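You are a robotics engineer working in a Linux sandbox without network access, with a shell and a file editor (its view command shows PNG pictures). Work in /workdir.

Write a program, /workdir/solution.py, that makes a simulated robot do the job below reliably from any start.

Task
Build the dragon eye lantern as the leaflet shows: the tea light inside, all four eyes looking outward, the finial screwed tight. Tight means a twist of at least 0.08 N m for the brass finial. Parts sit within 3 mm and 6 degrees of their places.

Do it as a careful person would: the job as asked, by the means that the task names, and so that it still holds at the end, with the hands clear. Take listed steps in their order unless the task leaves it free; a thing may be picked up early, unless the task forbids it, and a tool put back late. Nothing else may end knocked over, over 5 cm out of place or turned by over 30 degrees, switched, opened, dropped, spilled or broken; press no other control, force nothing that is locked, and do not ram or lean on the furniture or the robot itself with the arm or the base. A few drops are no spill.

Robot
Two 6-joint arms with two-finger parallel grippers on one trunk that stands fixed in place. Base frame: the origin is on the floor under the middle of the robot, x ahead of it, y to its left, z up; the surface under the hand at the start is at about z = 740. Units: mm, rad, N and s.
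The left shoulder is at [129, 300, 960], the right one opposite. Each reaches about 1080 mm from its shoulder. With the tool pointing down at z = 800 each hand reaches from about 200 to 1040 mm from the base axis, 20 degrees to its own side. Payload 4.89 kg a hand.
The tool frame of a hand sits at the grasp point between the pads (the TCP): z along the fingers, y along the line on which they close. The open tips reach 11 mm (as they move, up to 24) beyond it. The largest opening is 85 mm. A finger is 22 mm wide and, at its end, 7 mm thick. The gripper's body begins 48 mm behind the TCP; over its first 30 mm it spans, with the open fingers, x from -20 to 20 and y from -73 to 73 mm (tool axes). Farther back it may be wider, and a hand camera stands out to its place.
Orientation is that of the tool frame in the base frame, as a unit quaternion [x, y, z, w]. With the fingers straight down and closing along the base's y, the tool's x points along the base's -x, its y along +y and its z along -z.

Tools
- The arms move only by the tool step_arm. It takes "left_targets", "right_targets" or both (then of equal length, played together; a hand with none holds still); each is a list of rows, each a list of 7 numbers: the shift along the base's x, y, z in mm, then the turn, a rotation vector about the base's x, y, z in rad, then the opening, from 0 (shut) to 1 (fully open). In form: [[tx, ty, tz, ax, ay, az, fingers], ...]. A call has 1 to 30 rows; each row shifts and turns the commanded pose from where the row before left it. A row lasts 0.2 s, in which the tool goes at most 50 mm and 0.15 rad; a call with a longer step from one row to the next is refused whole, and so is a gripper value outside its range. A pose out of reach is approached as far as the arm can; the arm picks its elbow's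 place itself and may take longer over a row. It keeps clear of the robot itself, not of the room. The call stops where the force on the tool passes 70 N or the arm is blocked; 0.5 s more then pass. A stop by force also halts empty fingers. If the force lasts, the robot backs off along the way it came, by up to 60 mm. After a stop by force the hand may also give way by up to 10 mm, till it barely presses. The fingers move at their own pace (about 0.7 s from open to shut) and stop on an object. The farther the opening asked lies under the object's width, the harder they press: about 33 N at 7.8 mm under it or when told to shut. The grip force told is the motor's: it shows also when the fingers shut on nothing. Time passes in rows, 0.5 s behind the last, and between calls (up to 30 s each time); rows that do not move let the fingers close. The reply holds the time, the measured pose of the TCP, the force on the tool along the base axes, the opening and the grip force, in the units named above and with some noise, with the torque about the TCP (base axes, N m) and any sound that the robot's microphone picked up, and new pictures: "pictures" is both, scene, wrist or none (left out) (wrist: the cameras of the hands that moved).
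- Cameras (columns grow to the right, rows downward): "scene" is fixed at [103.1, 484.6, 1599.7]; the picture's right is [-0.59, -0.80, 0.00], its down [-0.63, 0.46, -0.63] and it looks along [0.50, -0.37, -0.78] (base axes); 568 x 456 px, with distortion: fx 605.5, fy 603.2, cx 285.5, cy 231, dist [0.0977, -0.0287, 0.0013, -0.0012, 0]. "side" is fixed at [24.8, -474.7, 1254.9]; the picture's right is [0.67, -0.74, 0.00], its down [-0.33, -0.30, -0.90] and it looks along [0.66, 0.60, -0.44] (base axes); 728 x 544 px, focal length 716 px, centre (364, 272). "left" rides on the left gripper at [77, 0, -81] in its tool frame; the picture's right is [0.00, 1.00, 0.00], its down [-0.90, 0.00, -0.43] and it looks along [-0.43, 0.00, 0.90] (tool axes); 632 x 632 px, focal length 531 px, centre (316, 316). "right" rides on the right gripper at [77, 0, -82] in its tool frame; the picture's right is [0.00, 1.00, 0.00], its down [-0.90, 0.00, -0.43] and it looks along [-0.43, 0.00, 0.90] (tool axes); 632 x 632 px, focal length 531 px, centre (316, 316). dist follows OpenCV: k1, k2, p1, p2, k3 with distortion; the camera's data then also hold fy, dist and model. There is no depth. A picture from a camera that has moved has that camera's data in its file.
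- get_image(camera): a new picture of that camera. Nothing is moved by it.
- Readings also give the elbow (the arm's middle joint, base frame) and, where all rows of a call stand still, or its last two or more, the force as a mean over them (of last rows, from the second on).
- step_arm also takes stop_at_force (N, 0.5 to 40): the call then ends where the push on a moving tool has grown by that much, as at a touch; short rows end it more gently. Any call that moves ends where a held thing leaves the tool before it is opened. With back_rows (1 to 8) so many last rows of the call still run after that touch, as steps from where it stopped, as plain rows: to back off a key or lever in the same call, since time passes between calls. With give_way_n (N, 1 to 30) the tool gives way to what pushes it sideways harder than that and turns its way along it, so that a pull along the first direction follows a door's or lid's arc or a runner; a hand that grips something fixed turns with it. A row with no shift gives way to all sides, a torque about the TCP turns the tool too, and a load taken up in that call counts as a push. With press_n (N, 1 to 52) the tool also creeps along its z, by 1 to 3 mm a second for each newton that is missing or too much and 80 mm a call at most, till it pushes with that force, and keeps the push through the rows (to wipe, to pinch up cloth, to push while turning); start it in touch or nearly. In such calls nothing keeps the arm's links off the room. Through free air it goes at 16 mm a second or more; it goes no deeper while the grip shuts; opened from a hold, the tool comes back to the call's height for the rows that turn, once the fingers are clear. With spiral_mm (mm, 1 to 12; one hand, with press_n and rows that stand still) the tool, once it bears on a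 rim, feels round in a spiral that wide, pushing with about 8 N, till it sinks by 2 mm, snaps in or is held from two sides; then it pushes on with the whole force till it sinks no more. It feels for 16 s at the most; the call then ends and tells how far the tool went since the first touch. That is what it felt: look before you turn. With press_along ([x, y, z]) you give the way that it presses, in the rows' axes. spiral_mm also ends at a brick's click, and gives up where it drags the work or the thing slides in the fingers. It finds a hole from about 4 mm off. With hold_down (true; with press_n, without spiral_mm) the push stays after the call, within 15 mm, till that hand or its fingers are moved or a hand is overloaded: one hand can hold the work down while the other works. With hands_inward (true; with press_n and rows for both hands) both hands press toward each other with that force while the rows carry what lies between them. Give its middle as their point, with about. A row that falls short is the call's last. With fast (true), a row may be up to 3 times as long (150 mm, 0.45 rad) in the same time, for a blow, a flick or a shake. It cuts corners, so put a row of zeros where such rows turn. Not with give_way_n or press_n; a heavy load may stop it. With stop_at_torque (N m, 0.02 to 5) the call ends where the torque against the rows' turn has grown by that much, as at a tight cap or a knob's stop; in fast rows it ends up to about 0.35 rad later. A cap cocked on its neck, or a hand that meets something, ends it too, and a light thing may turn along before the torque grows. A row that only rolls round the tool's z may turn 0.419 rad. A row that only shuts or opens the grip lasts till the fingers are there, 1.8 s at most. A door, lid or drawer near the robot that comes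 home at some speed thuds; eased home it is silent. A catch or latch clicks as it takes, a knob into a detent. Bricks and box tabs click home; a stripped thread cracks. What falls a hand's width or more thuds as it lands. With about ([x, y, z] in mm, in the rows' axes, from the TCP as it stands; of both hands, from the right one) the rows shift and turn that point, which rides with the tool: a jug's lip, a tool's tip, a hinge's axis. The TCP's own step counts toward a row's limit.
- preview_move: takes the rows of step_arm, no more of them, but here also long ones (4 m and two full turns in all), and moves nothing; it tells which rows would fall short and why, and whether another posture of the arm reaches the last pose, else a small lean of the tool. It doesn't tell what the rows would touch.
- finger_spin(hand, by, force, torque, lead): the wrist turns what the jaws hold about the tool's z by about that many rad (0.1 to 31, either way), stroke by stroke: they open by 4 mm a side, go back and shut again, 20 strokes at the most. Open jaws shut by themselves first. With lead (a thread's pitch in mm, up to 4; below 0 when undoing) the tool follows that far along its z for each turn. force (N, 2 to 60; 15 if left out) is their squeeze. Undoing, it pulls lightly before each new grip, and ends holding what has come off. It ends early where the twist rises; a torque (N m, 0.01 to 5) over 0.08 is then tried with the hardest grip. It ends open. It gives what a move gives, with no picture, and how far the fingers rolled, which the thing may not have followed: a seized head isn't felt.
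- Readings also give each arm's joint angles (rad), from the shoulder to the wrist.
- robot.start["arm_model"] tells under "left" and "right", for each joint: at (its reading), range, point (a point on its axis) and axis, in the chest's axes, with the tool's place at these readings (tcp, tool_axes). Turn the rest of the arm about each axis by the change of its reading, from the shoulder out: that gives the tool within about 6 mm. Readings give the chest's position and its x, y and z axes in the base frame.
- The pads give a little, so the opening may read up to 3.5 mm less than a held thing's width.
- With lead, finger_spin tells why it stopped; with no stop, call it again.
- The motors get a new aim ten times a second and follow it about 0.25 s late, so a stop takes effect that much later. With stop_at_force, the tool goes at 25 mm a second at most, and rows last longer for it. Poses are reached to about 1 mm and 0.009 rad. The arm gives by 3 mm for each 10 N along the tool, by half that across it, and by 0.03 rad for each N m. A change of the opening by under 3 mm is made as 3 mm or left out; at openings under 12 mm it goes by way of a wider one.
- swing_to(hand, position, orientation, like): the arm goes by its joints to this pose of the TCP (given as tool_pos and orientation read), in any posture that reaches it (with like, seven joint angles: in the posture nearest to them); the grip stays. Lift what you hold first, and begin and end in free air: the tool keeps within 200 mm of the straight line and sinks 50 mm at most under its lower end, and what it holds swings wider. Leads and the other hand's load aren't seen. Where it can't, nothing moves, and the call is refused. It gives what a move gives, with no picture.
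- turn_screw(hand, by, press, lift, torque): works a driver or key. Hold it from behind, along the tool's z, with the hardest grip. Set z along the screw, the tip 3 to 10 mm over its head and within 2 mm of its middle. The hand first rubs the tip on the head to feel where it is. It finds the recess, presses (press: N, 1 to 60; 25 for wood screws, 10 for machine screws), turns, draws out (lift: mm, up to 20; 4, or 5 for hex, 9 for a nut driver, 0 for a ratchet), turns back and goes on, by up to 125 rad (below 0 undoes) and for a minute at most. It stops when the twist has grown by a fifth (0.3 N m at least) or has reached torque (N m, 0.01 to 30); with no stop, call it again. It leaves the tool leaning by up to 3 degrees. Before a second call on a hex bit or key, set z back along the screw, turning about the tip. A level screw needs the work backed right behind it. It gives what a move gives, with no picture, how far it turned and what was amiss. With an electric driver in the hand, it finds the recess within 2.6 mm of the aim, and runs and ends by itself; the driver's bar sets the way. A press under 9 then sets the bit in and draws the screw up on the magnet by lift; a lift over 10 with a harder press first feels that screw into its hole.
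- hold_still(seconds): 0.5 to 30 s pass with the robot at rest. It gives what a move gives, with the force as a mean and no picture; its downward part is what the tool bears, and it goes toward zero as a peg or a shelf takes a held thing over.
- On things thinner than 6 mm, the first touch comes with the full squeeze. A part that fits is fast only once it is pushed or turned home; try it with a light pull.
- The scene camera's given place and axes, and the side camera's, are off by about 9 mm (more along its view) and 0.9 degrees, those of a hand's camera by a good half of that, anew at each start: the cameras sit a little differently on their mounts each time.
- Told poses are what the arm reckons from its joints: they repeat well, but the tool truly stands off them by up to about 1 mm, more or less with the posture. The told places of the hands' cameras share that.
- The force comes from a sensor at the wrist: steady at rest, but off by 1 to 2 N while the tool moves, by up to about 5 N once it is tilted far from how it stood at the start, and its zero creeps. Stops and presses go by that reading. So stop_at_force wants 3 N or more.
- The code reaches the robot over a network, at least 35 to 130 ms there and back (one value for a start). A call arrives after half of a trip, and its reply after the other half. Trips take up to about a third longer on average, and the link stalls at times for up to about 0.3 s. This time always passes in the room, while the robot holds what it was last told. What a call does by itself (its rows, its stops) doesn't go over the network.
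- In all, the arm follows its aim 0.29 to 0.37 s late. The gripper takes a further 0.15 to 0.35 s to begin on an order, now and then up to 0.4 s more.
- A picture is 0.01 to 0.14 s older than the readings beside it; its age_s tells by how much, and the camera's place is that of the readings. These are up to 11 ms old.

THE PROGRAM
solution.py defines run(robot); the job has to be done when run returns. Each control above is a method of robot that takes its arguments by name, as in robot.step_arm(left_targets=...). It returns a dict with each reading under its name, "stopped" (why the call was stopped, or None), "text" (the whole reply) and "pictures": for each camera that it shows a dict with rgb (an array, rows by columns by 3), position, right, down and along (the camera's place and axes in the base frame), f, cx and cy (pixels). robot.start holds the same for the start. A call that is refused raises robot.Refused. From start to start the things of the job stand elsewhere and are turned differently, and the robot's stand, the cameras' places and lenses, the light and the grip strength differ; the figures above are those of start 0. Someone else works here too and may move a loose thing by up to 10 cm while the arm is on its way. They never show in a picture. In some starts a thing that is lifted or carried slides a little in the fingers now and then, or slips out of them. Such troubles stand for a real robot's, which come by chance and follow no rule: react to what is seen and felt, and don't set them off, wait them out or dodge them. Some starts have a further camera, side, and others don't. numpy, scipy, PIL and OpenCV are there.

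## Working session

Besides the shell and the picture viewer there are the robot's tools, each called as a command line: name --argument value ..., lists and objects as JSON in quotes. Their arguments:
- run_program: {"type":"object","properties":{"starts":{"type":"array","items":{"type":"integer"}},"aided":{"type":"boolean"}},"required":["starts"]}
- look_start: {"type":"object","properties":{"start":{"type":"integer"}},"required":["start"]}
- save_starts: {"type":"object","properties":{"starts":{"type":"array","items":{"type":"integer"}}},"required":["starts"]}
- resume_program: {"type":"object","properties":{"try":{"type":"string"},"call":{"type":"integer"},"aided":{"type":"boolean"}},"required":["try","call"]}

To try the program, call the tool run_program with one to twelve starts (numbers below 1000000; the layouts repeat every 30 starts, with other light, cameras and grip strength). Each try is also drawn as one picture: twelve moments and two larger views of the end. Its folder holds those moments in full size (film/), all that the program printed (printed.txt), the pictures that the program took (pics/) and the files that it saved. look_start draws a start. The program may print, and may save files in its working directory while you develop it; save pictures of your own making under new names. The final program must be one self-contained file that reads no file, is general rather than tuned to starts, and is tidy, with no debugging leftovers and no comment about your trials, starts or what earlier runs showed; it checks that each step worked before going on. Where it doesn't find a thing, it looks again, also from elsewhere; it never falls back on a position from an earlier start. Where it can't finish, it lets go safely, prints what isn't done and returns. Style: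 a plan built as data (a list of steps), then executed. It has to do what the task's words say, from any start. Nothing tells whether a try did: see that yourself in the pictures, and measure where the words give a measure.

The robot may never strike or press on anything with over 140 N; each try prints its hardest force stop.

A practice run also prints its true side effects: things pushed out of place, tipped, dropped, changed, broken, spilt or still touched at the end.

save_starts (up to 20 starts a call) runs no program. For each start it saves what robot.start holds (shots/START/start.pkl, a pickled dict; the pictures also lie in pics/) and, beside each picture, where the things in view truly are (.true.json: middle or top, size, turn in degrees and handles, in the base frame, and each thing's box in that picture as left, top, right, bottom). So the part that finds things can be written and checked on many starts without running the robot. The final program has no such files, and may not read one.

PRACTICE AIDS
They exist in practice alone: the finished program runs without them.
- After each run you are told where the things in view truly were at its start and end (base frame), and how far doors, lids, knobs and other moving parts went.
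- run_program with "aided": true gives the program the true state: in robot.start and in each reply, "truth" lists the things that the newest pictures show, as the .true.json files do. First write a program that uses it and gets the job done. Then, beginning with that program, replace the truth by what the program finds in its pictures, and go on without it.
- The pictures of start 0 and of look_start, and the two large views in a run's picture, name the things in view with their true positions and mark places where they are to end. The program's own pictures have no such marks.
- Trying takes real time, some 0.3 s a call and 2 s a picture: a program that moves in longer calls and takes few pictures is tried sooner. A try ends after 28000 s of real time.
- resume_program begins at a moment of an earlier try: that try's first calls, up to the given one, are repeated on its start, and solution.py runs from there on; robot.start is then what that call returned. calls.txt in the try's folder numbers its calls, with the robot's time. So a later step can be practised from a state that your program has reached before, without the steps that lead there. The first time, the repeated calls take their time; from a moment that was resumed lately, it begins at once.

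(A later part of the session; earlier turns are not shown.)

```bash
cd /workdir && cat src/a_geometry.py src/b_parts.py
```

```text
"""Builds the dragon eye lantern with the left hand, guided by that hand's camera and its force sensor.

Every thing on the table has a small geometric model. It is found by its colours and then measured by fitting the
model's edges to the pictures. PLAN lists the steps of the leaflet; Builder carries them out, looks at each part
before it is taken, in the fingers and after it is fitted, and searches again for whatever was moved or has slipped.
"""
import collections
import contextlib
import functools
import itertools
from dataclasses import dataclass

import cv2
import numpy as np
from numpy.linalg import inv as inverse
from scipy.spatial import ConvexHull, KDTree
from scipy.spatial.transform import Rotation

# ---------------------------------------------------------------- frames

X, Y, Z = np.eye(3)
QUARTER = np.pi / 2
DOWN = np.diag([-1.0, 1.0, -1.0, 1.0])


def frame(position=(0, 0, 0), turn=(0, 0, 0)):
    """A 4x4 pose from a position and a rotation vector."""
    pose = np.eye(4)
    pose[:3, :3] = cv2.Rodrigues(np.array(turn, float))[0]
    pose[:3, 3] = position
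    return pose


def shift(x=0.0, y=0.0, z=0.0):
    return frame((x, y, z))


def spin(angle):
    return frame(turn=(0, 0, angle))


def tilt(angle):
    return frame(turn=(angle, 0, 0))


def pitch(angle):
    return frame(turn=(0, angle, 0))


def apply(pose, points):
    return np.asarray(points, float) @ pose[:3, :3].T + pose[:3, 3]


def turn_of(pose):
    return Rotation.from_matrix(pose[:3, :3]).as_rotvec()


def yaw_of(pose):
    return np.arctan2(pose[1, 0], pose[0, 0])


def lean_of(pose):
    return np.arccos(np.clip(pose[2, 2], -1, 1))


def at_height(pose, z):
    return shift(z=z - pose[2, 3]) @ pose


def step_between(start, end):
    """The shift and the turn, in the base's axes, that lead from one pose to another."""
    return np.r_[end[:3, 3] - start[:3, 3], turn_of(end @ inverse(start))]


def nudged(pose, step):
    return frame(pose[:3, 3] + step[:3], turn_of(frame(turn=step[3:]) @ pose))


def turned_at(pose, point, turn):
    """The pose turned, in the base's axes, about one of its own points."""
    centre = apply(pose, point)
    return shift(*centre) @ turn @ shift(*-centre) @ pose


def unit(vectors):
    return vectors / np.maximum(np.linalg.norm(vectors, axis=-1, keepdims=True), 1e-9)


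# ---------------------------------------------------------------- shapes

BARE, DARK, BROWN, WOOD, GREEN, GOLD, WHITE = range(7)


def grid(x, y, z):
    """All points with these coordinates; of three ranges, the corners of a box."""
    return np.array(list(itertools.product(x, y, z)), float)


def square(half, z, half_y=None):
    half_y = half if half_y is None else half_y
    return np.array([[half, half_y, z], [-half, half_y, z], [-half, -half_y, z], [half, -half_y, z]], float)


def circle(radius, z, count=24):
    a = np.arange(count) * 2 * np.pi / count
    return np.stack([radius * np.cos(a), radius * np.sin(a), np.full(count, float(z))], 1)


def loop(points):
    """The edges round a polygon."""
    return np.stack([points, np.roll(points, -1, 0)], 1)


def rim(radius, z, count=24):
    """The edges of a polygon whose sides stray evenly from a circle."""
    return loop(circle(radius * (1 + (np.pi / count) ** 2 / 3), z, count))


def painted(colour, *solids):
    return [(colour, np.asarray(points, float)) for points in solids]


def four_ways(points):
    return [apply(spin(k * QUARTER), points) for k in range(4)]


def bounding_planes(points):
    """The planes of a convex body and of the box round it, each as an outward normal and an offset."""
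    box = np.c_[np.r_[np.eye(3), -np.eye(3)], np.r_[-points.max(0), points.min(0)]]
    return np.unique(np.r_[ConvexHull(points).equations, box].round(4), axis=0)


class Shape:
    """What a thing fills and looks like: coloured convex solids, edges, and cones that show an outline."""

    def __init__(self, solids, edges=(), cones=()):
        self.solids, self.cones = solids, cones
        self.edges = np.concatenate([np.zeros((0, 2, 3))] + [np.reshape(e, (-1, 2, 3)) for e in edges])
        self.colours = np.array([colour for colour, _ in solids])
        self.palette = np.setdiff1d(self.colours, [BARE])
        planes = [bounding_planes(points) for _, points in solids]
        self.planes, self.firsts = np.concatenate(planes), np.cumsum([0] + [len(p) for p in planes[:-1]])
        self.points = np.concatenate([points for _, points in solids])
        self.low, self.high = self.points.min(0), self.points.max(0)
        self.middle = (self.low + self.high) / 2
        self.radius = np.linalg.norm(self.points - self.middle, axis=1).max()

    def cloud(self):
        """Points scattered evenly through a box a little larger than the coloured solids."""
        points = np.concatenate([points for colour, points in self.solids if colour != BARE])
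        scatter = (np.arange(240)[:, None] * [0.819173, 0.671044, 0.549700] + 0.5) % 1 - 0.5
        return (points.min(0) + points.max(0)) / 2 + scatter * (np.ptp(points, axis=0) + 8 + self.radius / 4)

    def wire(self):
        """Points a few millimetres apart along the edges of the solids."""
        faces = [points[face] for _, points in self.solids for face in ConvexHull(points).simplices]
        ends = np.concatenate([loop(face) for face in faces])
        wire = np.concatenate([np.linspace(a, b, int(np.linalg.norm(b - a) / 5) + 2) for a, b in ends])
        return wire[np.unique((wire / 2).round(), axis=0, return_index=True)[1]]

    def heights(self, points):
        return points @ self.planes[:, :3].T + self.planes[:, 3]

    def distance(self, points, most):
        """A lower bound of the points' least distance from the solids, told up to most."""
        near = points[((points > self.low - most) & (points < self.high + most)).all(1)]
        return np.maximum.reduceat(self.heights(near), self.firsts, axis=1).min(initial=most)

    def cast(self, eye, points, margin=0.0):
        """For the lines from the eye to the points, at which share of its length each one enters each solid."""
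        rate = (points - eye) @ self.planes[:, :3].T
        rate[np.abs(rate) < 1e-9] = 1e-9
        crossing = (margin - self.heights(eye)) / rate
        enter = np.maximum.reduceat(np.where(rate < 0, crossing, 0), self.firsts, axis=1).clip(0)
        leave = np.minimum.reduceat(np.where(rate > 0, crossing, 1), self.firsts, axis=1).clip(None, 1)
        return np.where(enter < leave, enter, np.inf)

    def hides(self, points, eye, margin):
        """Which points are hidden from the eye by the solids, grown by margin."""
        rays = eye - points
        along = np.clip(((self.middle - points) * rays).sum(1) / (rays ** 2).sum(1), 0, 1)
        hidden = np.linalg.norm(points + along[:, None] * rays - self.middle, axis=1) < self.radius + 3
        hidden[hidden] = self.cast(eye, points[hidden], margin).min(1) < 1
        return hidden

    def swatches(self, eye, count):
        """Points on the shape and beside it, the colours that an eye sees there, and their weights."""
        points = self.cloud[:count]
        shares = self.cast(eye, 2 * points - eye)
        colours = np.where(shares.min(1) < 1, self.colours[shares.argmin(1)], BARE)
        on = colours != BARE
        points = eye + (points - eye) * np.where(on, 2 * shares.min(1), 1)[:, None]
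        return points, colours, 1 / np.where(on, on.sum(), count - on.sum())

    def edges_from(self, eye):
        """The edges and the outlines of the cones, as seen from a point in the shape's frame."""
        found = [self.edges]
        for r0, z0, r1, z1 in self.cones:
            cosine = (r0 + (r1 - r0) * (eye[2] - z0) / (z1 - z0)) / max(np.hypot(*eye[:2]), 1e-6)
            if abs(cosine) < 1:
                for a in np.arctan2(eye[1], eye[0]) + np.arccos(cosine) * np.array([1, -1]):
                    c, s = np.cos(a), np.sin(a)
                    found.append([[[r0 * c, r0 * s, z0], [r1 * c, r1 * s, z1]]])
        return np.concatenate(found)


def joined(placed):
    """One shape made of several, each with its pose; only cones that stand on the z axis keep their outline."""
    return Shape([(colour, apply(pose, points)) for shape, pose in placed for colour, points in shape.solids],
                 [apply(pose, shape.edges) for shape, pose in placed],
                 [np.add(cone, (0, pose[2, 3], 0, pose[2, 3])) for shape, pose in placed for cone in shape.cones])


def lowest(shape, pose):
    return apply(pose, shape.points)[:, 2].min()


def gap(shape, pose, other, other_pose, most):
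    """The room between two shapes, told up to most; below zero where they overlap."""
    between = inverse(other_pose) @ pose
    if np.linalg.norm(apply(between, shape.middle) - other.middle) > shape.radius + other.radius + most:
        return most
    return min(other.distance(apply(between, shape.wire), most),
               shape.distance(apply(inverse(between), other.wire), most))


# ---------------------------------------------------------------- the kit (mm; z = 0 is a part's foot)

TABLE = 740.0
TABLE_FRONT = 300.0
FULL_OPENING = 85.0
JOINT_RADIUS = 65.0
PITCH = 42.0
FLOOR = 12.0
SILL = 28.0
BOARD = 12.0
SLOT_DEPTH = 14.0
POST_LENGTH = 100.0
PANE_HEIGHT = 82.8
SKIRT = 8.0
NECK = 53.6
STUD = 65.0
THREAD = 1.0

UPRIGHT = (0,)
ROUND = [spin(k * np.pi / 12) for k in range(24)]
SQUARE = ROUND[::6]
POST_SLOTS = [shift(y=48 * (k - 1.5), z=BOARD) for k in range(4)]
PANE_LEAN = 0.052
PANE_SLOTS = [shift(y=50 * (k - 1.5), z=BOARD) @ tilt(PANE_LEAN) for k in range(4)]


def base_shape():
    corner = np.array([PITCH, PITCH, 0])
    edges = four_ways(loop(square(11.85, SILL) + corner)) + four_ways(loop(square(9.45, SILL) + corner))
    for y in (PITCH - 7.9, PITCH + 7.9):
        edges += four_ways([[-29, y, SILL - 0.3], [29, y, SILL - 0.3]])
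    edges += [rim(23.1, 16)] + four_ways([[-58, 60.8, 9], [58, 60.8, 9]])
    plate = grid((-60.8, 60.8), (-60.8, 60.8), (0, 9))
    sockets = four_ways(grid((-11.85, 11.85), (-11.85, 11.85), (0, SILL)) + corner)
    sills = four_ways(grid((-PITCH, PITCH), (PITCH - 7.9, PITCH + 7.9), (0, SILL - 0.3)))
    return Shape(painted(DARK, plate, *sockets) + painted(BROWN, *sills), edges)


def light_shape():
    body, flame = np.r_[circle(19, 0), circle(19, 22)], np.r_[circle(3, 22, 8), circle(4.4, 31, 8), [[0, 0, 43]]]
    return Shape(painted(WHITE, body) + painted(GOLD, flame), [rim(19, 22), rim(19, 0)], [(19, 0, 19, 22)])


def post_shape():
    """A square core with a bar at each corner, chamfered at both ends."""
    bar = [square(half, z) + [5.12, 5.12, 0] for half, z in ((2, 0), (2.85, 1.7), (2.85, 98.3), (2, POST_LENGTH))]
    edges = [[[x, y, 1.7], [x, y, 98.3]] for x, y in ((7.97, 7.97), (7.97, 2.27), (2.27, 7.97))]
    edges += [[level[0], level[k]] for level in bar for k in (1, 3)]
    edges += [[[4, -2.2, z], [4, 2.2, z]] for z in (0, POST_LENGTH)]
    core = grid((-4, 4), (-4, 4), (0, POST_LENGTH))
    return Shape(painted(BROWN, *four_ways(np.concatenate(bar)), core), four_ways(edges))


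def eye_ring(half_width, half_height, depth):
    return circle(1, 0, 16)[:, [0, 2, 1]] * [half_width, 0, half_height] + [0, -depth, PANE_HEIGHT / 2]


def pane_shape():
    """A plate with tapered ends; its eye looks along -y."""
    levels = [square(35.85, 0, 1.0), square(37.3, 3, 1.96),
              square(37.3, PANE_HEIGHT - 3, 1.96), square(35.85, PANE_HEIGHT, 1.0)]
    edges = [np.stack(pair, 1) for pair in zip(levels, levels[1:])]
    edges += [loop(levels[0]), loop(levels[1])[1::2], loop(levels[2])[1::2], loop(levels[3])]
    eye = np.r_[eye_ring(28, 17.5, 2), eye_ring(26, 15, 6.5)]
    return Shape(painted(GREEN, np.concatenate(levels)) + painted(GOLD, eye), edges)


def roof_shape():
    eave, crown = square(57.1, 10.8), square(12.3, 35.5)
    solids = (painted(DARK, np.r_[square(56, 0), square(57.1, SKIRT), eave, crown])
              + painted(BROWN, np.r_[circle(11.9, 35), circle(11.9, NECK)])
              + painted(GOLD, np.r_[circle(3, NECK, 8), circle(3, STUD, 8)]))
    cones = [(11.9, 35.5, 11.9, NECK), (3, 54, 3, 64)]
    return Shape(solids, [loop(eave), np.stack([eave, crown], 1), rim(11.9, NECK)], cones)


def finial_shape():
    solids = painted(GOLD, np.r_[circle(13.4, 4.8), circle(13.4, 12.5), circle(2.85, 24)],
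                     np.r_[circle(8.7, 0), circle(8.7, 4.8)], np.r_[circle(2.85, 24, 8), circle(0.9, 30.8, 8)])
    cones = [(8.7, 0, 8.7, 4.8), (13.5, 4.8, 13.5, 13), (13.3, 13, 2.85, 24), (2.85, 24, 0.9, 30.8)]
    return Shape(solids, [rim(3.2, 0, 12), rim(8.7, 0), rim(13.5, 4.8), rim(13.6, 13)], cones)


def holder_shape(half_width, half_length, blocks):
    """A board with blocks on it, each given by its middle and its half sides."""
    tops = [square(a, BOARD + SLOT_DEPTH, b) + [x, y, 0] for x, y, a, b in blocks]
    tops.append(square(half_width, 10.5, half_length))
    return Shape(painted(WOOD, *(np.r_[top, top * [1, 1, 0]] for top in tops)), [loop(top) for top in tops])


def leaflet_shape():
    """A sheet on a stand, known by its lowest drawings; it faces -y and its lower edge is the x axis."""
    slope = tilt(1.05)
    sheet = apply(slope, grid((-212, 212), (0, 297), (0,)))
    drawings = [(DARK, (107, 199), (17, 109)), (DARK, (18, 84), (76, 98)), (GREEN, (22, 80), (45, 72)),
                (BROWN, (20, 84), (26, 42)), (DARK, (-172, -130), (72, 92)), (GREEN, (-175, -130), (35, 64))]
    lines = [[[x, 7, 0], [x, 272, 0]] for x in (-202, -101, 0, 102)] + [[[-212, y, 0], [212, y, 0]] for y in (-2, 139)]
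    lines = np.r_[lines, loop(square(46, 0) + [153, 63, 0])] + [0, 0, 0.5]
    return Shape([(colour, apply(slope, grid(x, y, (0, 0.5)))) for colour, x, y in drawings]
                 + painted(BARE, np.r_[sheet, sheet * [1, 1, 0]]), [apply(slope, lines)])


def tip_reach(opening):
    """How far the finger tips stand beyond the TCP."""
    return 24.5 - 13.5 * (opening / FULL_OPENING) ** 3


@functools.lru_cache(None)
def hand_shape(opening, fingers_only=False):
    tip, inner = tip_reach(opening), opening / 2
    finger = [grid((-11, 11), (inner, inner + 7), (tip - 38, tip)),
              grid((-7.5, 7.5), (inner + 6, inner + 13.5), (tip - 38, tip - 4.5)),
              np.r_[grid((-20, 20), (inner + 1, inner + 34), (tip - 41,)),
                    grid((-20, 20), (10, 65 + opening / 7.5), (-68, -95))]]
    fingers = finger + [solid * [1, -1, 1] for solid in finger]
    body = [grid((-20, 20), (-25, 25), (-48, -80)), np.r_[circle(41, -76, 12), circle(41, -230, 12)],
            grid((-56, 100), (-17, 17), (-120, -80))]
    return Shape(painted(DARK, *(fingers if fingers_only else fingers + body)))


def pads_shape():
    """The pads of the fully open fingers, with the edges that the hand's camera shows."""
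    inner, seam, outer = 42.76, 44.24, 49.37
    profile = (11, -26), (11, 5), (10, 9.23), (6, 11.3), (-6, 11.3), (-11, 3), (-11, -26)
    pad = np.array([(x, y, z) for x, z in profile for y in (inner, outer)])
    edges = np.array([[(x, y, -24), (x, y, z)] for x, y, z in ((-11, inner, 3), (11, seam, 4), (11, outer, -1))]
                     + [[(-6, inner, 11.3), (6, inner, 11.3)], [(10, inner + 1, 9.23), (10, outer - 1, 9.23)]])
    return Shape(painted(DARK, pad, pad * [1, -1, 1]), [edges, edges * [1, -1, 1]])


@dataclass
class Grip:
    """The tool's pose in a part's frame, and whether the part can be fitted when held so."""
    tool: np.ndarray
    width: float
    cost: float
    fits: bool


def grips(height, depth, width, leans, yaws=(0,), cost=0.0, fits=True):
    """Grips round a point on a part's axis, with the tips up to depth beyond it."""
    def tool(yaw, lean):
        beyond = depth * (1 - 0.6 * abs(np.sin(lean)))
        return shift(z=height) @ spin(yaw) @ DOWN @ pitch(lean) @ shift(z=beyond - tip_reach(width))

    return [Grip(tool(yaw, lean), width, cost + 8 * abs(lean), fits)
            for lean in sorted({sign * lean for lean in leans for sign in (1, -1)}) for yaw in yaws]


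@dataclass(eq=False)
class Kind:
    """A kind of thing.

    likes: the turns that leave it looking the same; tilts: the ways it can lie; leans: the ways it can rest against
    something; turns: the ways it may face; slots: where it carries parts.
    """
    name: str
    shape: Shape
    likes: list
    grips: list = ()
    tilts: tuple = UPRIGHT
    leans: tuple = ()
    turns: tuple = tuple(ROUND)
    squeeze: float = 9.0
    carries: "Kind" = None
    slots: list = ()

    @functools.cache
    def rests(self, tilts):
        """The distinct poses in which it touches the table with these tilts, with its middle over the origin."""
        poses = []
        for angle, turn in itertools.product(tilts, self.turns):
            pose = turn @ tilt(angle)
            pose = shift(*-apply(pose, self.shape.middle)[:2], TABLE - lowest(self.shape, pose)) @ pose
            if not any(np.allclose((pose @ like)[:3, :3], known[:3, :3], atol=1e-3)
                       for like in self.likes for known in poses):
                poses.append(pose)
        return poses


PROPPED = (0, 0.55, -0.55, 1.1, -1.1)
LEANS = (0.3, 0.55, 0.78, 0.96)
ANY_LEAN = (*LEANS, 1.25, QUARTER, 1.9)
ACROSS_POST = [grip for height in (50, 70, 88) for depth in (14, 6)
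               for grip in grips(height, depth, 16, (QUARTER,), cost=(height - depth) / 20, fits=False)]
BASE = Kind("base", base_shape(), SQUARE)
LIGHT = Kind("tea light", light_shape(), ROUND, grips(11, 5, 38, (0,)) + grips(16, 4, 38, (0,), cost=3)
             + grips(11, 9, 38, ANY_LEAN, fits=False), (0, QUARTER, 2.3), squeeze=4.5)
POST = Kind("post", post_shape(), SQUARE + [shift(z=POST_LENGTH) @ DOWN @ like for like in SQUARE],
            grips(78, 14, 16, (0, *LEANS)) + ACROSS_POST, (0, QUARTER), PROPPED)
PANE = Kind("pane", pane_shape(), [np.eye(4), shift(z=PANE_HEIGHT) @ DOWN],
            grips(72, 8, 4, (0, 0.3), (0, np.pi)) + grips(66, 14, 74.6, LEANS[1:], (QUARTER, -QUARTER), cost=4)
            + grips(PANE_HEIGHT / 2, 14, 74.6, (QUARTER,), (QUARTER, -QUARTER), fits=False),
            (QUARTER, -QUARTER), PROPPED)
ROOF = Kind("roof", roof_shape(), SQUARE, grips(44.5, 7.5, 24, (0,)) + grips(44.5, 7.5, 24, (0,), (0.52, 1.05), cost=2)
            + grips(45, 7.5, 24, LEANS[:1], (0, 0.52, 1.05), cost=3)
            + grips(45, 7.5, 24, LEANS[1:2], (0, 0.52, 1.05), fits=False), leans=(0.55,))
FINIAL = Kind("finial", finial_shape(), ROUND, grips(9, 7, 27, (0,)) + grips(9, 16, 27, ANY_LEAN[2:], fits=False)
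              + grips(9, 7, 27, ANY_LEAN, cost=4, fits=False), (0, QUARTER, 2.17), leans=(0.9,))
POST_HOLDER = Kind("post holder", holder_shape(23, 95, [(0, slot[1, 3], 12.05, 12.05) for slot in POST_SLOTS]),
                   SQUARE[::2], carries=POST, slots=POST_SLOTS)
PANE_HOLDER = Kind("pane holder", holder_shape(46.1, 100, [(x, slot[1, 3] + y, 7.7, 2.15) for slot in PANE_SLOTS
                                                           for x in (-28.1, 28.1) for y in (-5.25, 5.25)]),
                   SQUARE[:1], carries=PANE, slots=PANE_SLOTS)
LEAFLET = Kind("leaflet", leaflet_shape(), SQUARE[:1], turns=[spin(0.09 * k - QUARTER) for k in range(-7, 8)])


class Thing:
    """One thing on the table. A part in a holder or in the base has that as its host, and a seat in its frame."""

    def __init__(self, kind, pose, host=None, seat=None):
        self.kind, self.shape, self.pose, self.host, self.seat = kind, kind.shape, pose, host, seat
        self.lost, self.vain_searches = False, 0

    @property
    def middle(self):
        return apply(self.pose, self.shape.middle)

    @property
    def off_seat(self):
        return (self.pose - self.host.pose @ self.seat)[:3, 3]

    @property
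    def astray(self):
        """Whether a post hangs askew in its socket, or a pane or the roof is stuck above or beside its seat."""
        if self.host and self.kind is POST:
            return lean_of(self.pose) > 0.12
        return bool(self.host) and self.kind in (PANE, ROOF) and np.linalg.norm(self.off_seat) > 4
```

```bash
cd /workdir && cat src/f_job.py
```

```text
# ---------------------------------------------------------------- the job


@dataclass
class Step:
    """Fits parts of one kind. Each meets the lantern at mouth above its seat, where the guides, if any, take it in.

    It is in when it meets force within play of its seat. peek is how far the hand stands aside to see past the part.
    """
    part: Kind
    seats: list
    mouth: float
    force: float
    play: float
    guide: Kind = None
    peek: float = 0.0
    screwed: bool = False

    def way_in(self, lift):
        """Heights above the seat, each with its pace: slowly into the mouth, and onto the seat or down to lift."""
        if self.screwed:
            return [(-3, 1.0)]
        inside = max(self.mouth - 5, lift)
        return [(inside, 1.2), (min(inside, lift + 4), 8), (lift or -5 - self.force / 2, 1.2)]


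EAVES = FLOOR + POST_LENGTH
PLAN = [
    Step(LIGHT, [shift(z=FLOOR)], mouth=SILL - FLOOR, force=5, play=2),
    Step(POST, [turn @ shift(PITCH, PITCH, FLOOR) for turn in SQUARE], mouth=SILL - FLOOR, force=10, play=5),
    Step(PANE, [turn @ shift(0, -PITCH, SILL) for turn in SQUARE], mouth=EAVES - SILL, force=7, play=11, guide=POST),
    Step(ROOF, [shift(z=EAVES - SKIRT)], mouth=SKIRT, force=7, play=3, guide=POST, peek=34),
    Step(FINIAL, [shift(z=EAVES - SKIRT + NECK)], mouth=STUD - NECK, force=3, play=1.5, guide=ROOF, screwed=True),
]
RETURNS = [Step(POST, POST_SLOTS, mouth=SLOT_DEPTH, force=5, play=5),
           Step(PANE, PANE_SLOTS, mouth=SLOT_DEPTH, force=5, play=6)]
TIGHT = 0.08
SCREWED_HOME = 2.2
PATIENCE = 8

OVERHEAD = TABLE + EAVES + 16
PARKED = pointing_down((350, -480, 1100), 0)
STATIONS = [pointing_down((x, y, 1080), 0)
            for x, y in ((450, 400), (680, 400), (680, 130), (640, -110), (450, -130), (450, 130))]
VANTAGES = [(0, 0), (1.2, 0.44), (-1.2, 0.44), (1.2, 0), (-1.2, 0), (0, 0.44),
            (-0.6, -0.2), (0.6, -0.2), (0, -0.4), (-1.0, -0.4)]
DITHERS = [(0, 0), (0, 0), (0.8, 0.8), (-0.8, -0.8), (0.8, -0.8), (-0.8, 0.8)]


def off_table(tool, *openings):
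    """A grip's pose, drawn back so far that the hand clears the table at each of these openings."""
    sunk = TABLE + 0.8 - min(lowest(hand_shape(round(opening)), tool) for opening in openings)
    return tool @ shift(z=-max(sunk, 0) / max(-tool[2, 2], 0.3))


def cheapest(options):
    return min(options, key=lambda option: option[0], default=(np.inf,))


class Builder:
    def __init__(self, robot):
        self.hand, self.bench = Hand(robot, "left"), Bench()
        self.leaflet, self.base = self.bench.add(LEAFLET), self.bench.add(BASE)
        for kind in PANE_HOLDER, POST_HOLDER, ROOF, LIGHT, FINIAL:
            self.bench.add(kind)
        self.load = self.held = self.width = self.source = None
        self.oriented, self.twist = False, None

    # ------------------------------------------------------------ moving

    def holding(self):
        return max(self.width - 3.5, 2) < self.hand.opening < self.width + 3 and self.hand.pinch > 2

    def check(self, stopped):
        if self.load and not self.holding():
            raise Trouble(f"the {self.load.kind.name} slipped out of the fingers")
        if stopped:
            raise Trouble(f"the arm stopped: {stopped}")

    def go(self, *targets, pace=40.0):
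        self.check(self.hand.move(*targets, pace=pace))

    def lower(self, target):
        """Goes down among the things, and stops at a touch."""
        self.go(at_height(target, self.hand.aim[2, 3]), pace=10)
        self.check(self.hand.feel([(target, 4)], 6))

    def overhead(self, tool, extra=0.0):
        """The pose, raised till hand and load clear the tallest loose thing."""
        bottom = lowest(hand_shape(0), tool)
        if self.load:
            bottom = min(bottom, lowest(self.load.shape, tool @ self.held))
        return shift(z=max(OVERHEAD + extra - bottom, 0)) @ tool

    def room(self, tool):
        return self.bench.room(self.hand, tool, FULL_OPENING, self.load, self.held)

    def travel(self, target):
        """Goes up, across and down; where a straight crossing is not clear, higher or nearer to the robot."""
        enough = min(8, self.room(self.overhead(self.hand.aim)) - 2, max(self.room(self.overhead(target)) - 2, 0))
        for extra, back in itertools.product((0, 30, 60, 110), (0, 130)):
            route = [self.overhead(pose, extra) for pose in (self.hand.aim, target)]
            if back:
                route[1:1] = [shift(x=-np.clip(pose[0, 3] - 480, 0, back)) @ pose for pose in route]
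            crossing = (pose for a, b in zip(route, route[1:]) for pose in self.hand.path(a, b, 30)[1:-1])
            if all(self.room(pose) > enough for pose in crossing):
                return self.go(*route, target)
        raise Trouble("there is no free way for the arm")

    # ------------------------------------------------------------ looking

    def look(self):
        view = self.hand.look()
        if self.load:
            self.load.pose = view.tool @ self.held
        return view

    def look_from(self, poses, count):
        """Views from the first of the poses that the hand can take."""
        views = []
        for pose in map(self.overhead, poses):
            if len(views) < count and self.hand.reaches(pose) and self.room(pose) > 8 and self.hand.clears_robot(pose):
                self.travel(pose)
                views.append(self.look())
        if not views:
            raise Trouble("the camera cannot be brought into place")
        return views

    def look_round(self, point):
        return self.look_from([self.hand.aimed_at(point, yaw, 350 + 60 * lean, lean) for yaw, lean in VANTAGES], 3)

    def survey(self):
        return self.look_from([shift(x=-back) @ station for back in (0, 60) for station in STATIONS], len(STATIONS))

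    def get_bearings(self):
        """Learns how the camera sits on the hand, and looks for everything."""
        views = self.survey()
        if not fit_camera(views):
            raise Trouble("the fingers are not seen clearly")
        self.bench.note_wall(views)
        for thing in self.bench.things:
            if thing.lost:
                self.bench.spot(thing, views, PLACES)
        if self.leaflet.lost:
            self.bench.things.remove(self.leaflet)
        self.bench.note_clutter(views)
        self.oriented = True

    def find(self, thing):
        """Looks for a lost thing, first about its last place and then all over the table."""
        def is_near(point):
            with contextlib.suppress(Trouble):
                views = self.look_round(np.r_[point[:2], TABLE + 20])
                if (self.bench.spot_seated(thing, views, berths, bar - 0.15)
                        or self.bench.spot(thing, views, AROUND + point * (1, 1, 0), bar, tumbled)):
                    self.bench.note_clutter(views)
            return not thing.lost

        thing.host = thing.seat = None
        berths = [(host, seat) for host, step in self.berths(thing.kind)
                  for seat in self.bench.vacant(host, step.seats)]
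        tumbled, bar = bool(thing.kind.grips), 1.45 - 0.06 * thing.vain_searches
        if is_near(thing.middle):
            return
        tried = []
        for score, pose in self.bench.candidates(thing, self.survey(), PLACES, tumbled):
            point = apply(pose, thing.shape.middle)
            if score > 0.3 and point[0] > TABLE_FRONT and all(np.linalg.norm(point - other) > 60 for other in tried):
                if is_near(point):
                    return
                tried.append(point)
        thing.vain_searches += 1
        raise Trouble(f"the {thing.kind.name} is nowhere to be seen")

    def sight(self, view, *things):
        """Corrects the places of the things that a view shows; one that should show and does not is lost.

        Where a thing was moved, the way that was planned for the hand may no longer be free.
        """
        for thing in things:
            believed = thing.middle
            fit = self.bench.fit(thing, [view])
            if fit.seen and not fit.good or thing.astray:
                thing.lost = True
                raise Trouble(f"the {thing.kind.name} is not where it should be")
            if not thing.host and np.linalg.norm(thing.middle - believed) > 6:
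                raise Trouble(f"the {thing.kind.name} was moved")

    def sight_load(self, view):
        """Measures how the part sits in the fingers, where it may have slid or swung."""
        part, others = self.load, self.bench.others(self.load)
        pads = view.tool @ shift(z=tip_reach(self.width) - 8)
        slides = sorted(np.arange(-3, 22, 1.5), key=abs)
        rolls = (0, 0.07, -0.07) if part.kind is ROOF else (0,)
        slack = 0.8, 0.5, 4, 0.008, 0.012, max(*rolls, 0.006)

        def moved(slide, swing=0.0, roll=0.0):
            return shift(z=-slide) @ pads @ pitch(swing) @ spin(roll) @ inverse(pads) @ view.tool @ self.held

        def foot_swing(slide):
            offset = view.foot_offset(moved(slide), others) if part.kind is PANE else 0
            return offset * (inverse(pads) @ part.pose)[0, 0] / np.linalg.norm((part.pose - pads)[:3, 3])

        likely = sorted(((slide, foot_swing(slide)) for slide in slides), key=lambda guess: abs(guess[1]))
        for guesses in likely, [(slide, swing) for swing in (0, 0.05, -0.05, 0.1, -0.1, 0.2, -0.2) for slide in slides]:
            starts = [moved(*guess, roll) for roll in rolls for guess in guesses]
            fit = best_fit([view], part.shape, starts, slack, others, pads, enough=0.85)
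            if fit.good and fit.telling > 0.45:
                break
        if not fit.good:
            raise Trouble(f"the {part.kind.name} does not sit right in the fingers")
        part.pose, self.held = fit.pose, inverse(view.tool) @ fit.pose

    # ------------------------------------------------------------ choosing

    def best_pick(self, part, pose, grip):
        """The cost, the like and the opening with which a part at this pose is best taken in this grip."""
        options = []
        for like, margin in itertools.product(part.kind.likes, (8, 4)):
            ideal, opening = pose @ like @ grip.tool, min(grip.width + 2 * margin, FULL_OPENING)
            tool = off_table(ideal, grip.width, opening)
            drawn_back = np.linalg.norm((tool - ideal)[:3, 3])
            if drawn_back < 14:
                strain = self.bench.strain(self.hand, tool, opening, part)
                options.append((strain + 12 / margin + drawn_back / 5, like, opening))
        return cheapest(options)

    def best_put(self, part, held, width, goals):
        """The cost, the goal's index, the like and the height above the goal at which a held part is best let go."""
        options = []
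        for (index, goal), like in itertools.product(enumerate(goals), part.kind.likes):
            for lift in (0, 3, 30, 38) if part.kind is PANE else (0, 3):
                tool = shift(z=lift) @ goal @ like @ inverse(held)
                if lowest(hand_shape(round(width)), tool) > TABLE + 0.3:
                    strain = self.bench.strain(self.hand, tool, width + 8, part)
                    if np.isfinite(strain):
                        options.append((strain + min(lift, 5), index, like, lift))
                        break
        return cheapest(options)

    def best_grip(self, part, pose, goals, fitting):
        """The cost and the grip with which a part is best brought from a pose to one of the goals."""
        best = np.inf, None
        for grip in sorted(part.kind.grips, key=lambda grip: grip.cost):
            if (grip.fits or not fitting) and grip.cost + 3 < best[0]:
                cost = grip.cost + self.best_pick(part, pose, grip)[0]
                if cost < best[0]:
                    cost += self.best_put(part, inverse(grip.tool), grip.width, goals)[0]
                    best = cheapest([best, (cost, grip)])
        return best

    def berths(self, kind):
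        """The things that have seats for a kind of part, each with the step that puts it there."""
        holders = [(thing, step) for thing in self.bench.things for step in RETURNS
                   if thing.kind.carries is step.part is kind]
        return [(self.base, step) for step in PLAN if step.part is kind] + holders

    # ------------------------------------------------------------ handling

    def pick(self, part, grip):
        """Takes a part and lifts it. After a miss the fingers feel a little deeper for one that lies loose."""
        _, like, opening = self.best_pick(part, part.pose, grip)

        def tool():
            return off_table(part.pose @ like @ grip.tool, grip.width, opening)

        def above():
            top = apply(part.pose, part.shape.points)[:, 2].max()
            return shift(z=top + 10 - lowest(hand_shape(round(opening)), tool())) @ tool()

        watched = [part.host, part] if part.host else [part]
        self.hand.grip = opening
        self.travel(self.overhead(above()))
        self.sight(self.look(), *watched)
        if self.hand.aim[2, 3] > above()[2, 3] + 25:
            self.lower(above())
            self.sight(self.look(), *watched)
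        self.bench.misses.append(tool())
        self.lower(tool())
        self.go(tool())
        if len(self.bench.misses) > 1 and not part.host:
            self.hand.feel([(tool() @ shift(z=3), 1)], 3)
        self.hand.set_grip(grip.width - part.kind.squeeze)
        astray = (inverse(self.hand.pose) @ tool())[:3, 3] * (1, 0, 1)
        self.load, self.width, self.held = part, grip.width, shift(*astray) @ inverse(tool()) @ part.pose @ like
        self.source = [] if part.host else [part.pose]
        part.host = part.seat = None
        self.check(None)
        self.bench.misses.clear()
        self.go(shift(z=20) @ self.hand.aim, pace=5)
        self.go(self.overhead(self.hand.aim))
        view = self.look()
        self.sight_load(view)
        if part.kind is PANE and view.eye_votes(part.pose @ spin(np.pi)) > view.eye_votes(part.pose):
            self.held = self.held @ spin(np.pi)

    def put(self, host, step):
        """Lowers the load into a vacant seat of the host, and tells which."""
        part, seats = self.load, self.bench.vacant(host, step.seats)
        cost, *choice = self.best_put(part, self.held, self.width, [host.pose @ seat for seat in seats])
        if np.isinf(cost):
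            raise Trouble(f"the {part.kind.name} cannot be fitted as it is held")
        index, like, lift = choice
        seat = seats[index]
        guides = [thing for thing in self.bench.riders(host)
                  if thing.kind is step.guide and np.linalg.norm((thing.seat - seat)[:2, 3]) < 65]
        lift = step.mouth - 3.5 if step.screwed else lift

        def tool(height, dither=(0, 0)):
            """The guides may lean, so that the way in lies beside the seat."""
            leans = [apply(g.pose - host.pose @ g.seat, g.shape.high * Z) * (1, 1, 0) for g in guides]
            aside = (np.mean(leans, 0) if leans else 0) + np.r_[dither, 0]
            offset = aside * np.clip(height / step.mouth, 0.5, 1) + height * Z
            return shift(*offset) @ host.pose @ seat @ like @ inverse(self.held)

        def is_in():
            return -5 < self.hand.pose[2, 3] - tool(lift)[2, 3] < step.play

        def take_aim():
            view = self.look()
            self.sight_load(view)
            self.sight(view, host)
            for guide in guides:
                self.bench.fit(guide, [view])

        for attempt, dither in enumerate(DITHERS):
            self.travel(self.overhead(tool(step.mouth + 18)) @ shift(x=-step.peek))
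            take_aim()
            self.lower(tool(step.mouth + 9))
            take_aim()
            entry = tool(step.mouth + 3, dither)
            self.check(self.hand.home_in(entry, (self.held @ inverse(like))[:3, 3]))
            legs = [(tool(height, dither) @ inverse(entry) @ self.hand.aim, pace) for height, pace in step.way_in(lift)]
            self.hand.feel(legs, step.force + attempt)
            self.check(None)
            if not is_in():
                self.sight_load(self.look())
            if is_in():
                return seat
            self.go(shift(z=step.mouth + 10 + tool(0)[2, 3] - self.hand.aim[2, 3]) @ self.hand.aim, pace=8)
        raise Trouble(f"the {part.kind.name} does not go in")

    def release(self):
        part, self.load, self.held = self.load, None, None
        self.hand.set_grip(self.width + 8)
        self.go(shift(z=30) @ self.hand.aim, pace=8)
        self.go(self.overhead(shift(z=10) @ self.hand.aim))
        return part

    def set_down(self, goals):
        """Sets the load on the table at one of these poses."""
        part = self.load
        cost, *choice = self.best_put(part, self.held, self.width, goals)
        if np.isinf(cost):
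            raise Trouble(f"there is no place to set the {part.kind.name} down")
        index, like, _ = choice
        tool = goals[index] @ like @ inverse(self.held)
        self.bench.misses.append(tool)
        self.travel(self.overhead(tool))
        self.lower(shift(z=15) @ tool)
        self.hand.feel([(shift(z=-6) @ tool, 1.5)], 4)
        self.check(None)
        self.bench.misses.clear()
        part.pose = tool @ self.held
        self.release()

    def stage(self, part, goals):
        """Moves a part to where it can be fitted from, else stands it up, else to where it can be; tells if it did."""
        def more_upright(than):
            return [pose for pose in poses if lean_of(pose) < lean_of(than) - 0.4]

        spots = self.bench.free_spots(part)
        poses = [shift(*spot) @ rest for rest in part.kind.rests(part.kind.tilts) for spot in spots]
        ready = (pose for pose in poses if np.isfinite(self.best_grip(part, pose, goals, True)[0]))
        roomy = (pose for pose in poses if np.isfinite(self.best_grip(part, pose, more_upright(pose), False)[0]))
        for pose in itertools.chain(ready, more_upright(part.pose), roomy):
            cost, grip = self.best_grip(part, part.pose, [pose], False)
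            if np.isfinite(cost):
                self.pick(part, grip)
                self.set_down([pose])
                return True
        return False

    def on_stud(self, rise):
        """The tool's pose for holding the finial this far above its seat, with the wrist free to turn clockwise."""
        tool = pointing_down(apply(self.bench.first(ROOF).pose, (0, 0, NECK + rise + FINIAL.grips[0].tool[2, 3])), 0)
        return tool @ spin(-1 - self.hand.roll(tool))

    def finial_rise(self):
        """Looks down between the open fingers to see how far the finial stands above its seat."""
        finial = self.bench.first(FINIAL)
        self.hand.grip = FINIAL.grips[0].width + 12
        self.go(at_height(self.hand.aim, self.on_stud(26)[2, 3]))
        self.sight(self.look(), self.base, self.bench.first(ROOF), finial)
        return finial.off_seat[2]

    def tighten(self):
        """Turns the finial on slowly, to well over the twist that is asked for; tells the greatest twist felt."""
        hand = self.hand
        self.go(self.on_stud(0), pace=3)
        hand.set_grip(0)
        hand.feel([(shift(z=-3) @ hand.aim, 1)], 15)
        zero, twists = hand.twist(0), [0.0]
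        while len(twists) < 40 and twists[-1] < 2.1 * TIGHT:
            twists.append(hand.twist(0.022) - zero)
        hand.twist(-0.05)
        hand.feel([(shift(z=3) @ hand.aim, 1)], 15)
        hand.set_grip(FINIAL.grips[0].width + 12)
        return max(twists)

    def screw_down(self):
        """Spins the finial down its stud till it bears on the roof, and tightens it."""
        self.travel(self.on_stud(26))
        bears = False
        for _ in range(8):
            rise = self.finial_rise()
            if bears and rise < SCREWED_HOME:
                break
            self.go(self.on_stud(max(rise, 0)), pace=3)
            bears = self.hand.spin_on(12, 0.07)
        else:
            raise Trouble("the finial does not screw down")
        twist = self.tighten()
        if self.finial_rise() > SCREWED_HOME or twist < 1.4 * TIGHT:
            raise Trouble("the finial does not get tight")
        self.twist = twist
        self.go(shift(z=100) @ self.hand.aim)

    def seat_load(self, host, step):
        seat = self.put(host, step)
        part = self.release()
        part.pose, part.host, part.seat = host.pose @ seat, host, seat
        if not step.screwed:
            self.hand.set_grip(FULL_OPENING)
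            view = self.look()
            self.sight(view, host, part)
            for other in self.bench.riders(host):
                if other.kind is step.guide:
                    self.bench.fit(other, [view])

    def advance(self, step):
        """Makes one move towards the end of a step."""
        seats = self.bench.vacant(self.base, step.seats)
        if self.load and self.load.kind is not step.part:
            return self.put_away()
        if not seats:
            return self.screw_down()
        if self.load:
            return self.seat_load(self.base, step)
        goals = [self.base.pose @ seat for seat in seats]
        loose = [thing for thing in self.bench.things if thing.kind is step.part and thing.host is not self.base]
        for part in sorted(loose, key=lambda thing: (thing.host is not None, thing.middle[0])):
            cost, grip = self.best_grip(part, part.pose, goals, True)
            if np.isfinite(cost):
                return self.pick(part, grip)
            if self.stage(part, goals):
                return None
        self.bench.note_clutter(self.survey())
        raise Trouble(f"the {step.part.name} cannot be taken where it lies")

    def put_away(self):
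        """Puts the load into its holder, on a free spot of the table, or back where it was taken."""
        for host, step in self.berths(self.load.kind)[1:] if self.load else ():
            with contextlib.suppress(Trouble):
                return self.seat_load(host, step)
        if self.load:
            self.check(None)
            rests = self.load.kind.rests(UPRIGHT)
            goals = [shift(*spot) @ rest for spot in self.bench.free_spots(self.load) for rest in rests]
            cost = self.best_put(self.load, self.held, self.width, goals)[0]
            self.set_down(goals if np.isfinite(cost) else self.source)

    def recover(self):
        """A part that slipped is lost, and the hand goes up. It keeps its load for a search, but not the bulky roof."""
        if self.load and not self.holding():
            self.load.pose, self.load.lost = self.hand.pose @ self.held, True
            self.load = self.held = None
            self.hand.set_grip(self.width + 8)
        self.hand.move(self.overhead(self.hand.aim), pace=10)
        if self.load is self.bench.first(ROOF) or not any(thing.lost for thing in self.bench.things):
            self.put_away()

    def give_up(self):
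        """Lets go of the load in a proper place or, failing that, on whatever lies below."""
        for action in self.recover, self.put_away:
            with contextlib.suppress(Trouble):
                action()
        if self.load:
            self.hand.feel([(at_height(self.hand.aim, TABLE), 4)], 4)
            with contextlib.suppress(Trouble):
                self.release()

    def open_steps(self):
        return [step for step in PLAN if self.bench.vacant(self.base, step.seats) or step.screwed and not self.twist]

    def build(self):
        setbacks = collections.Counter()
        while max(setbacks.values(), default=0) < PATIENCE:
            try:
                if setbacks:
                    self.recover()
                if not self.oriented:
                    self.get_bearings()
                for thing in self.bench.things:
                    if thing.lost:
                        self.find(thing)
                while self.open_steps():
                    self.advance(self.open_steps()[0])
                return print(f"The lantern is built; the finial took a twist of {self.twist:.2f} N m.")
            except Trouble as trouble:
                print(f"Trouble: {trouble}.")
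                setbacks[len(self.bench.riders(self.base))] += 1
        self.give_up()
        print("Not done:", ", ".join(step.part.name for step in self.open_steps()))


def run(robot):
    Hand(robot, "right").move(PARKED)
    Builder(robot).build()
```

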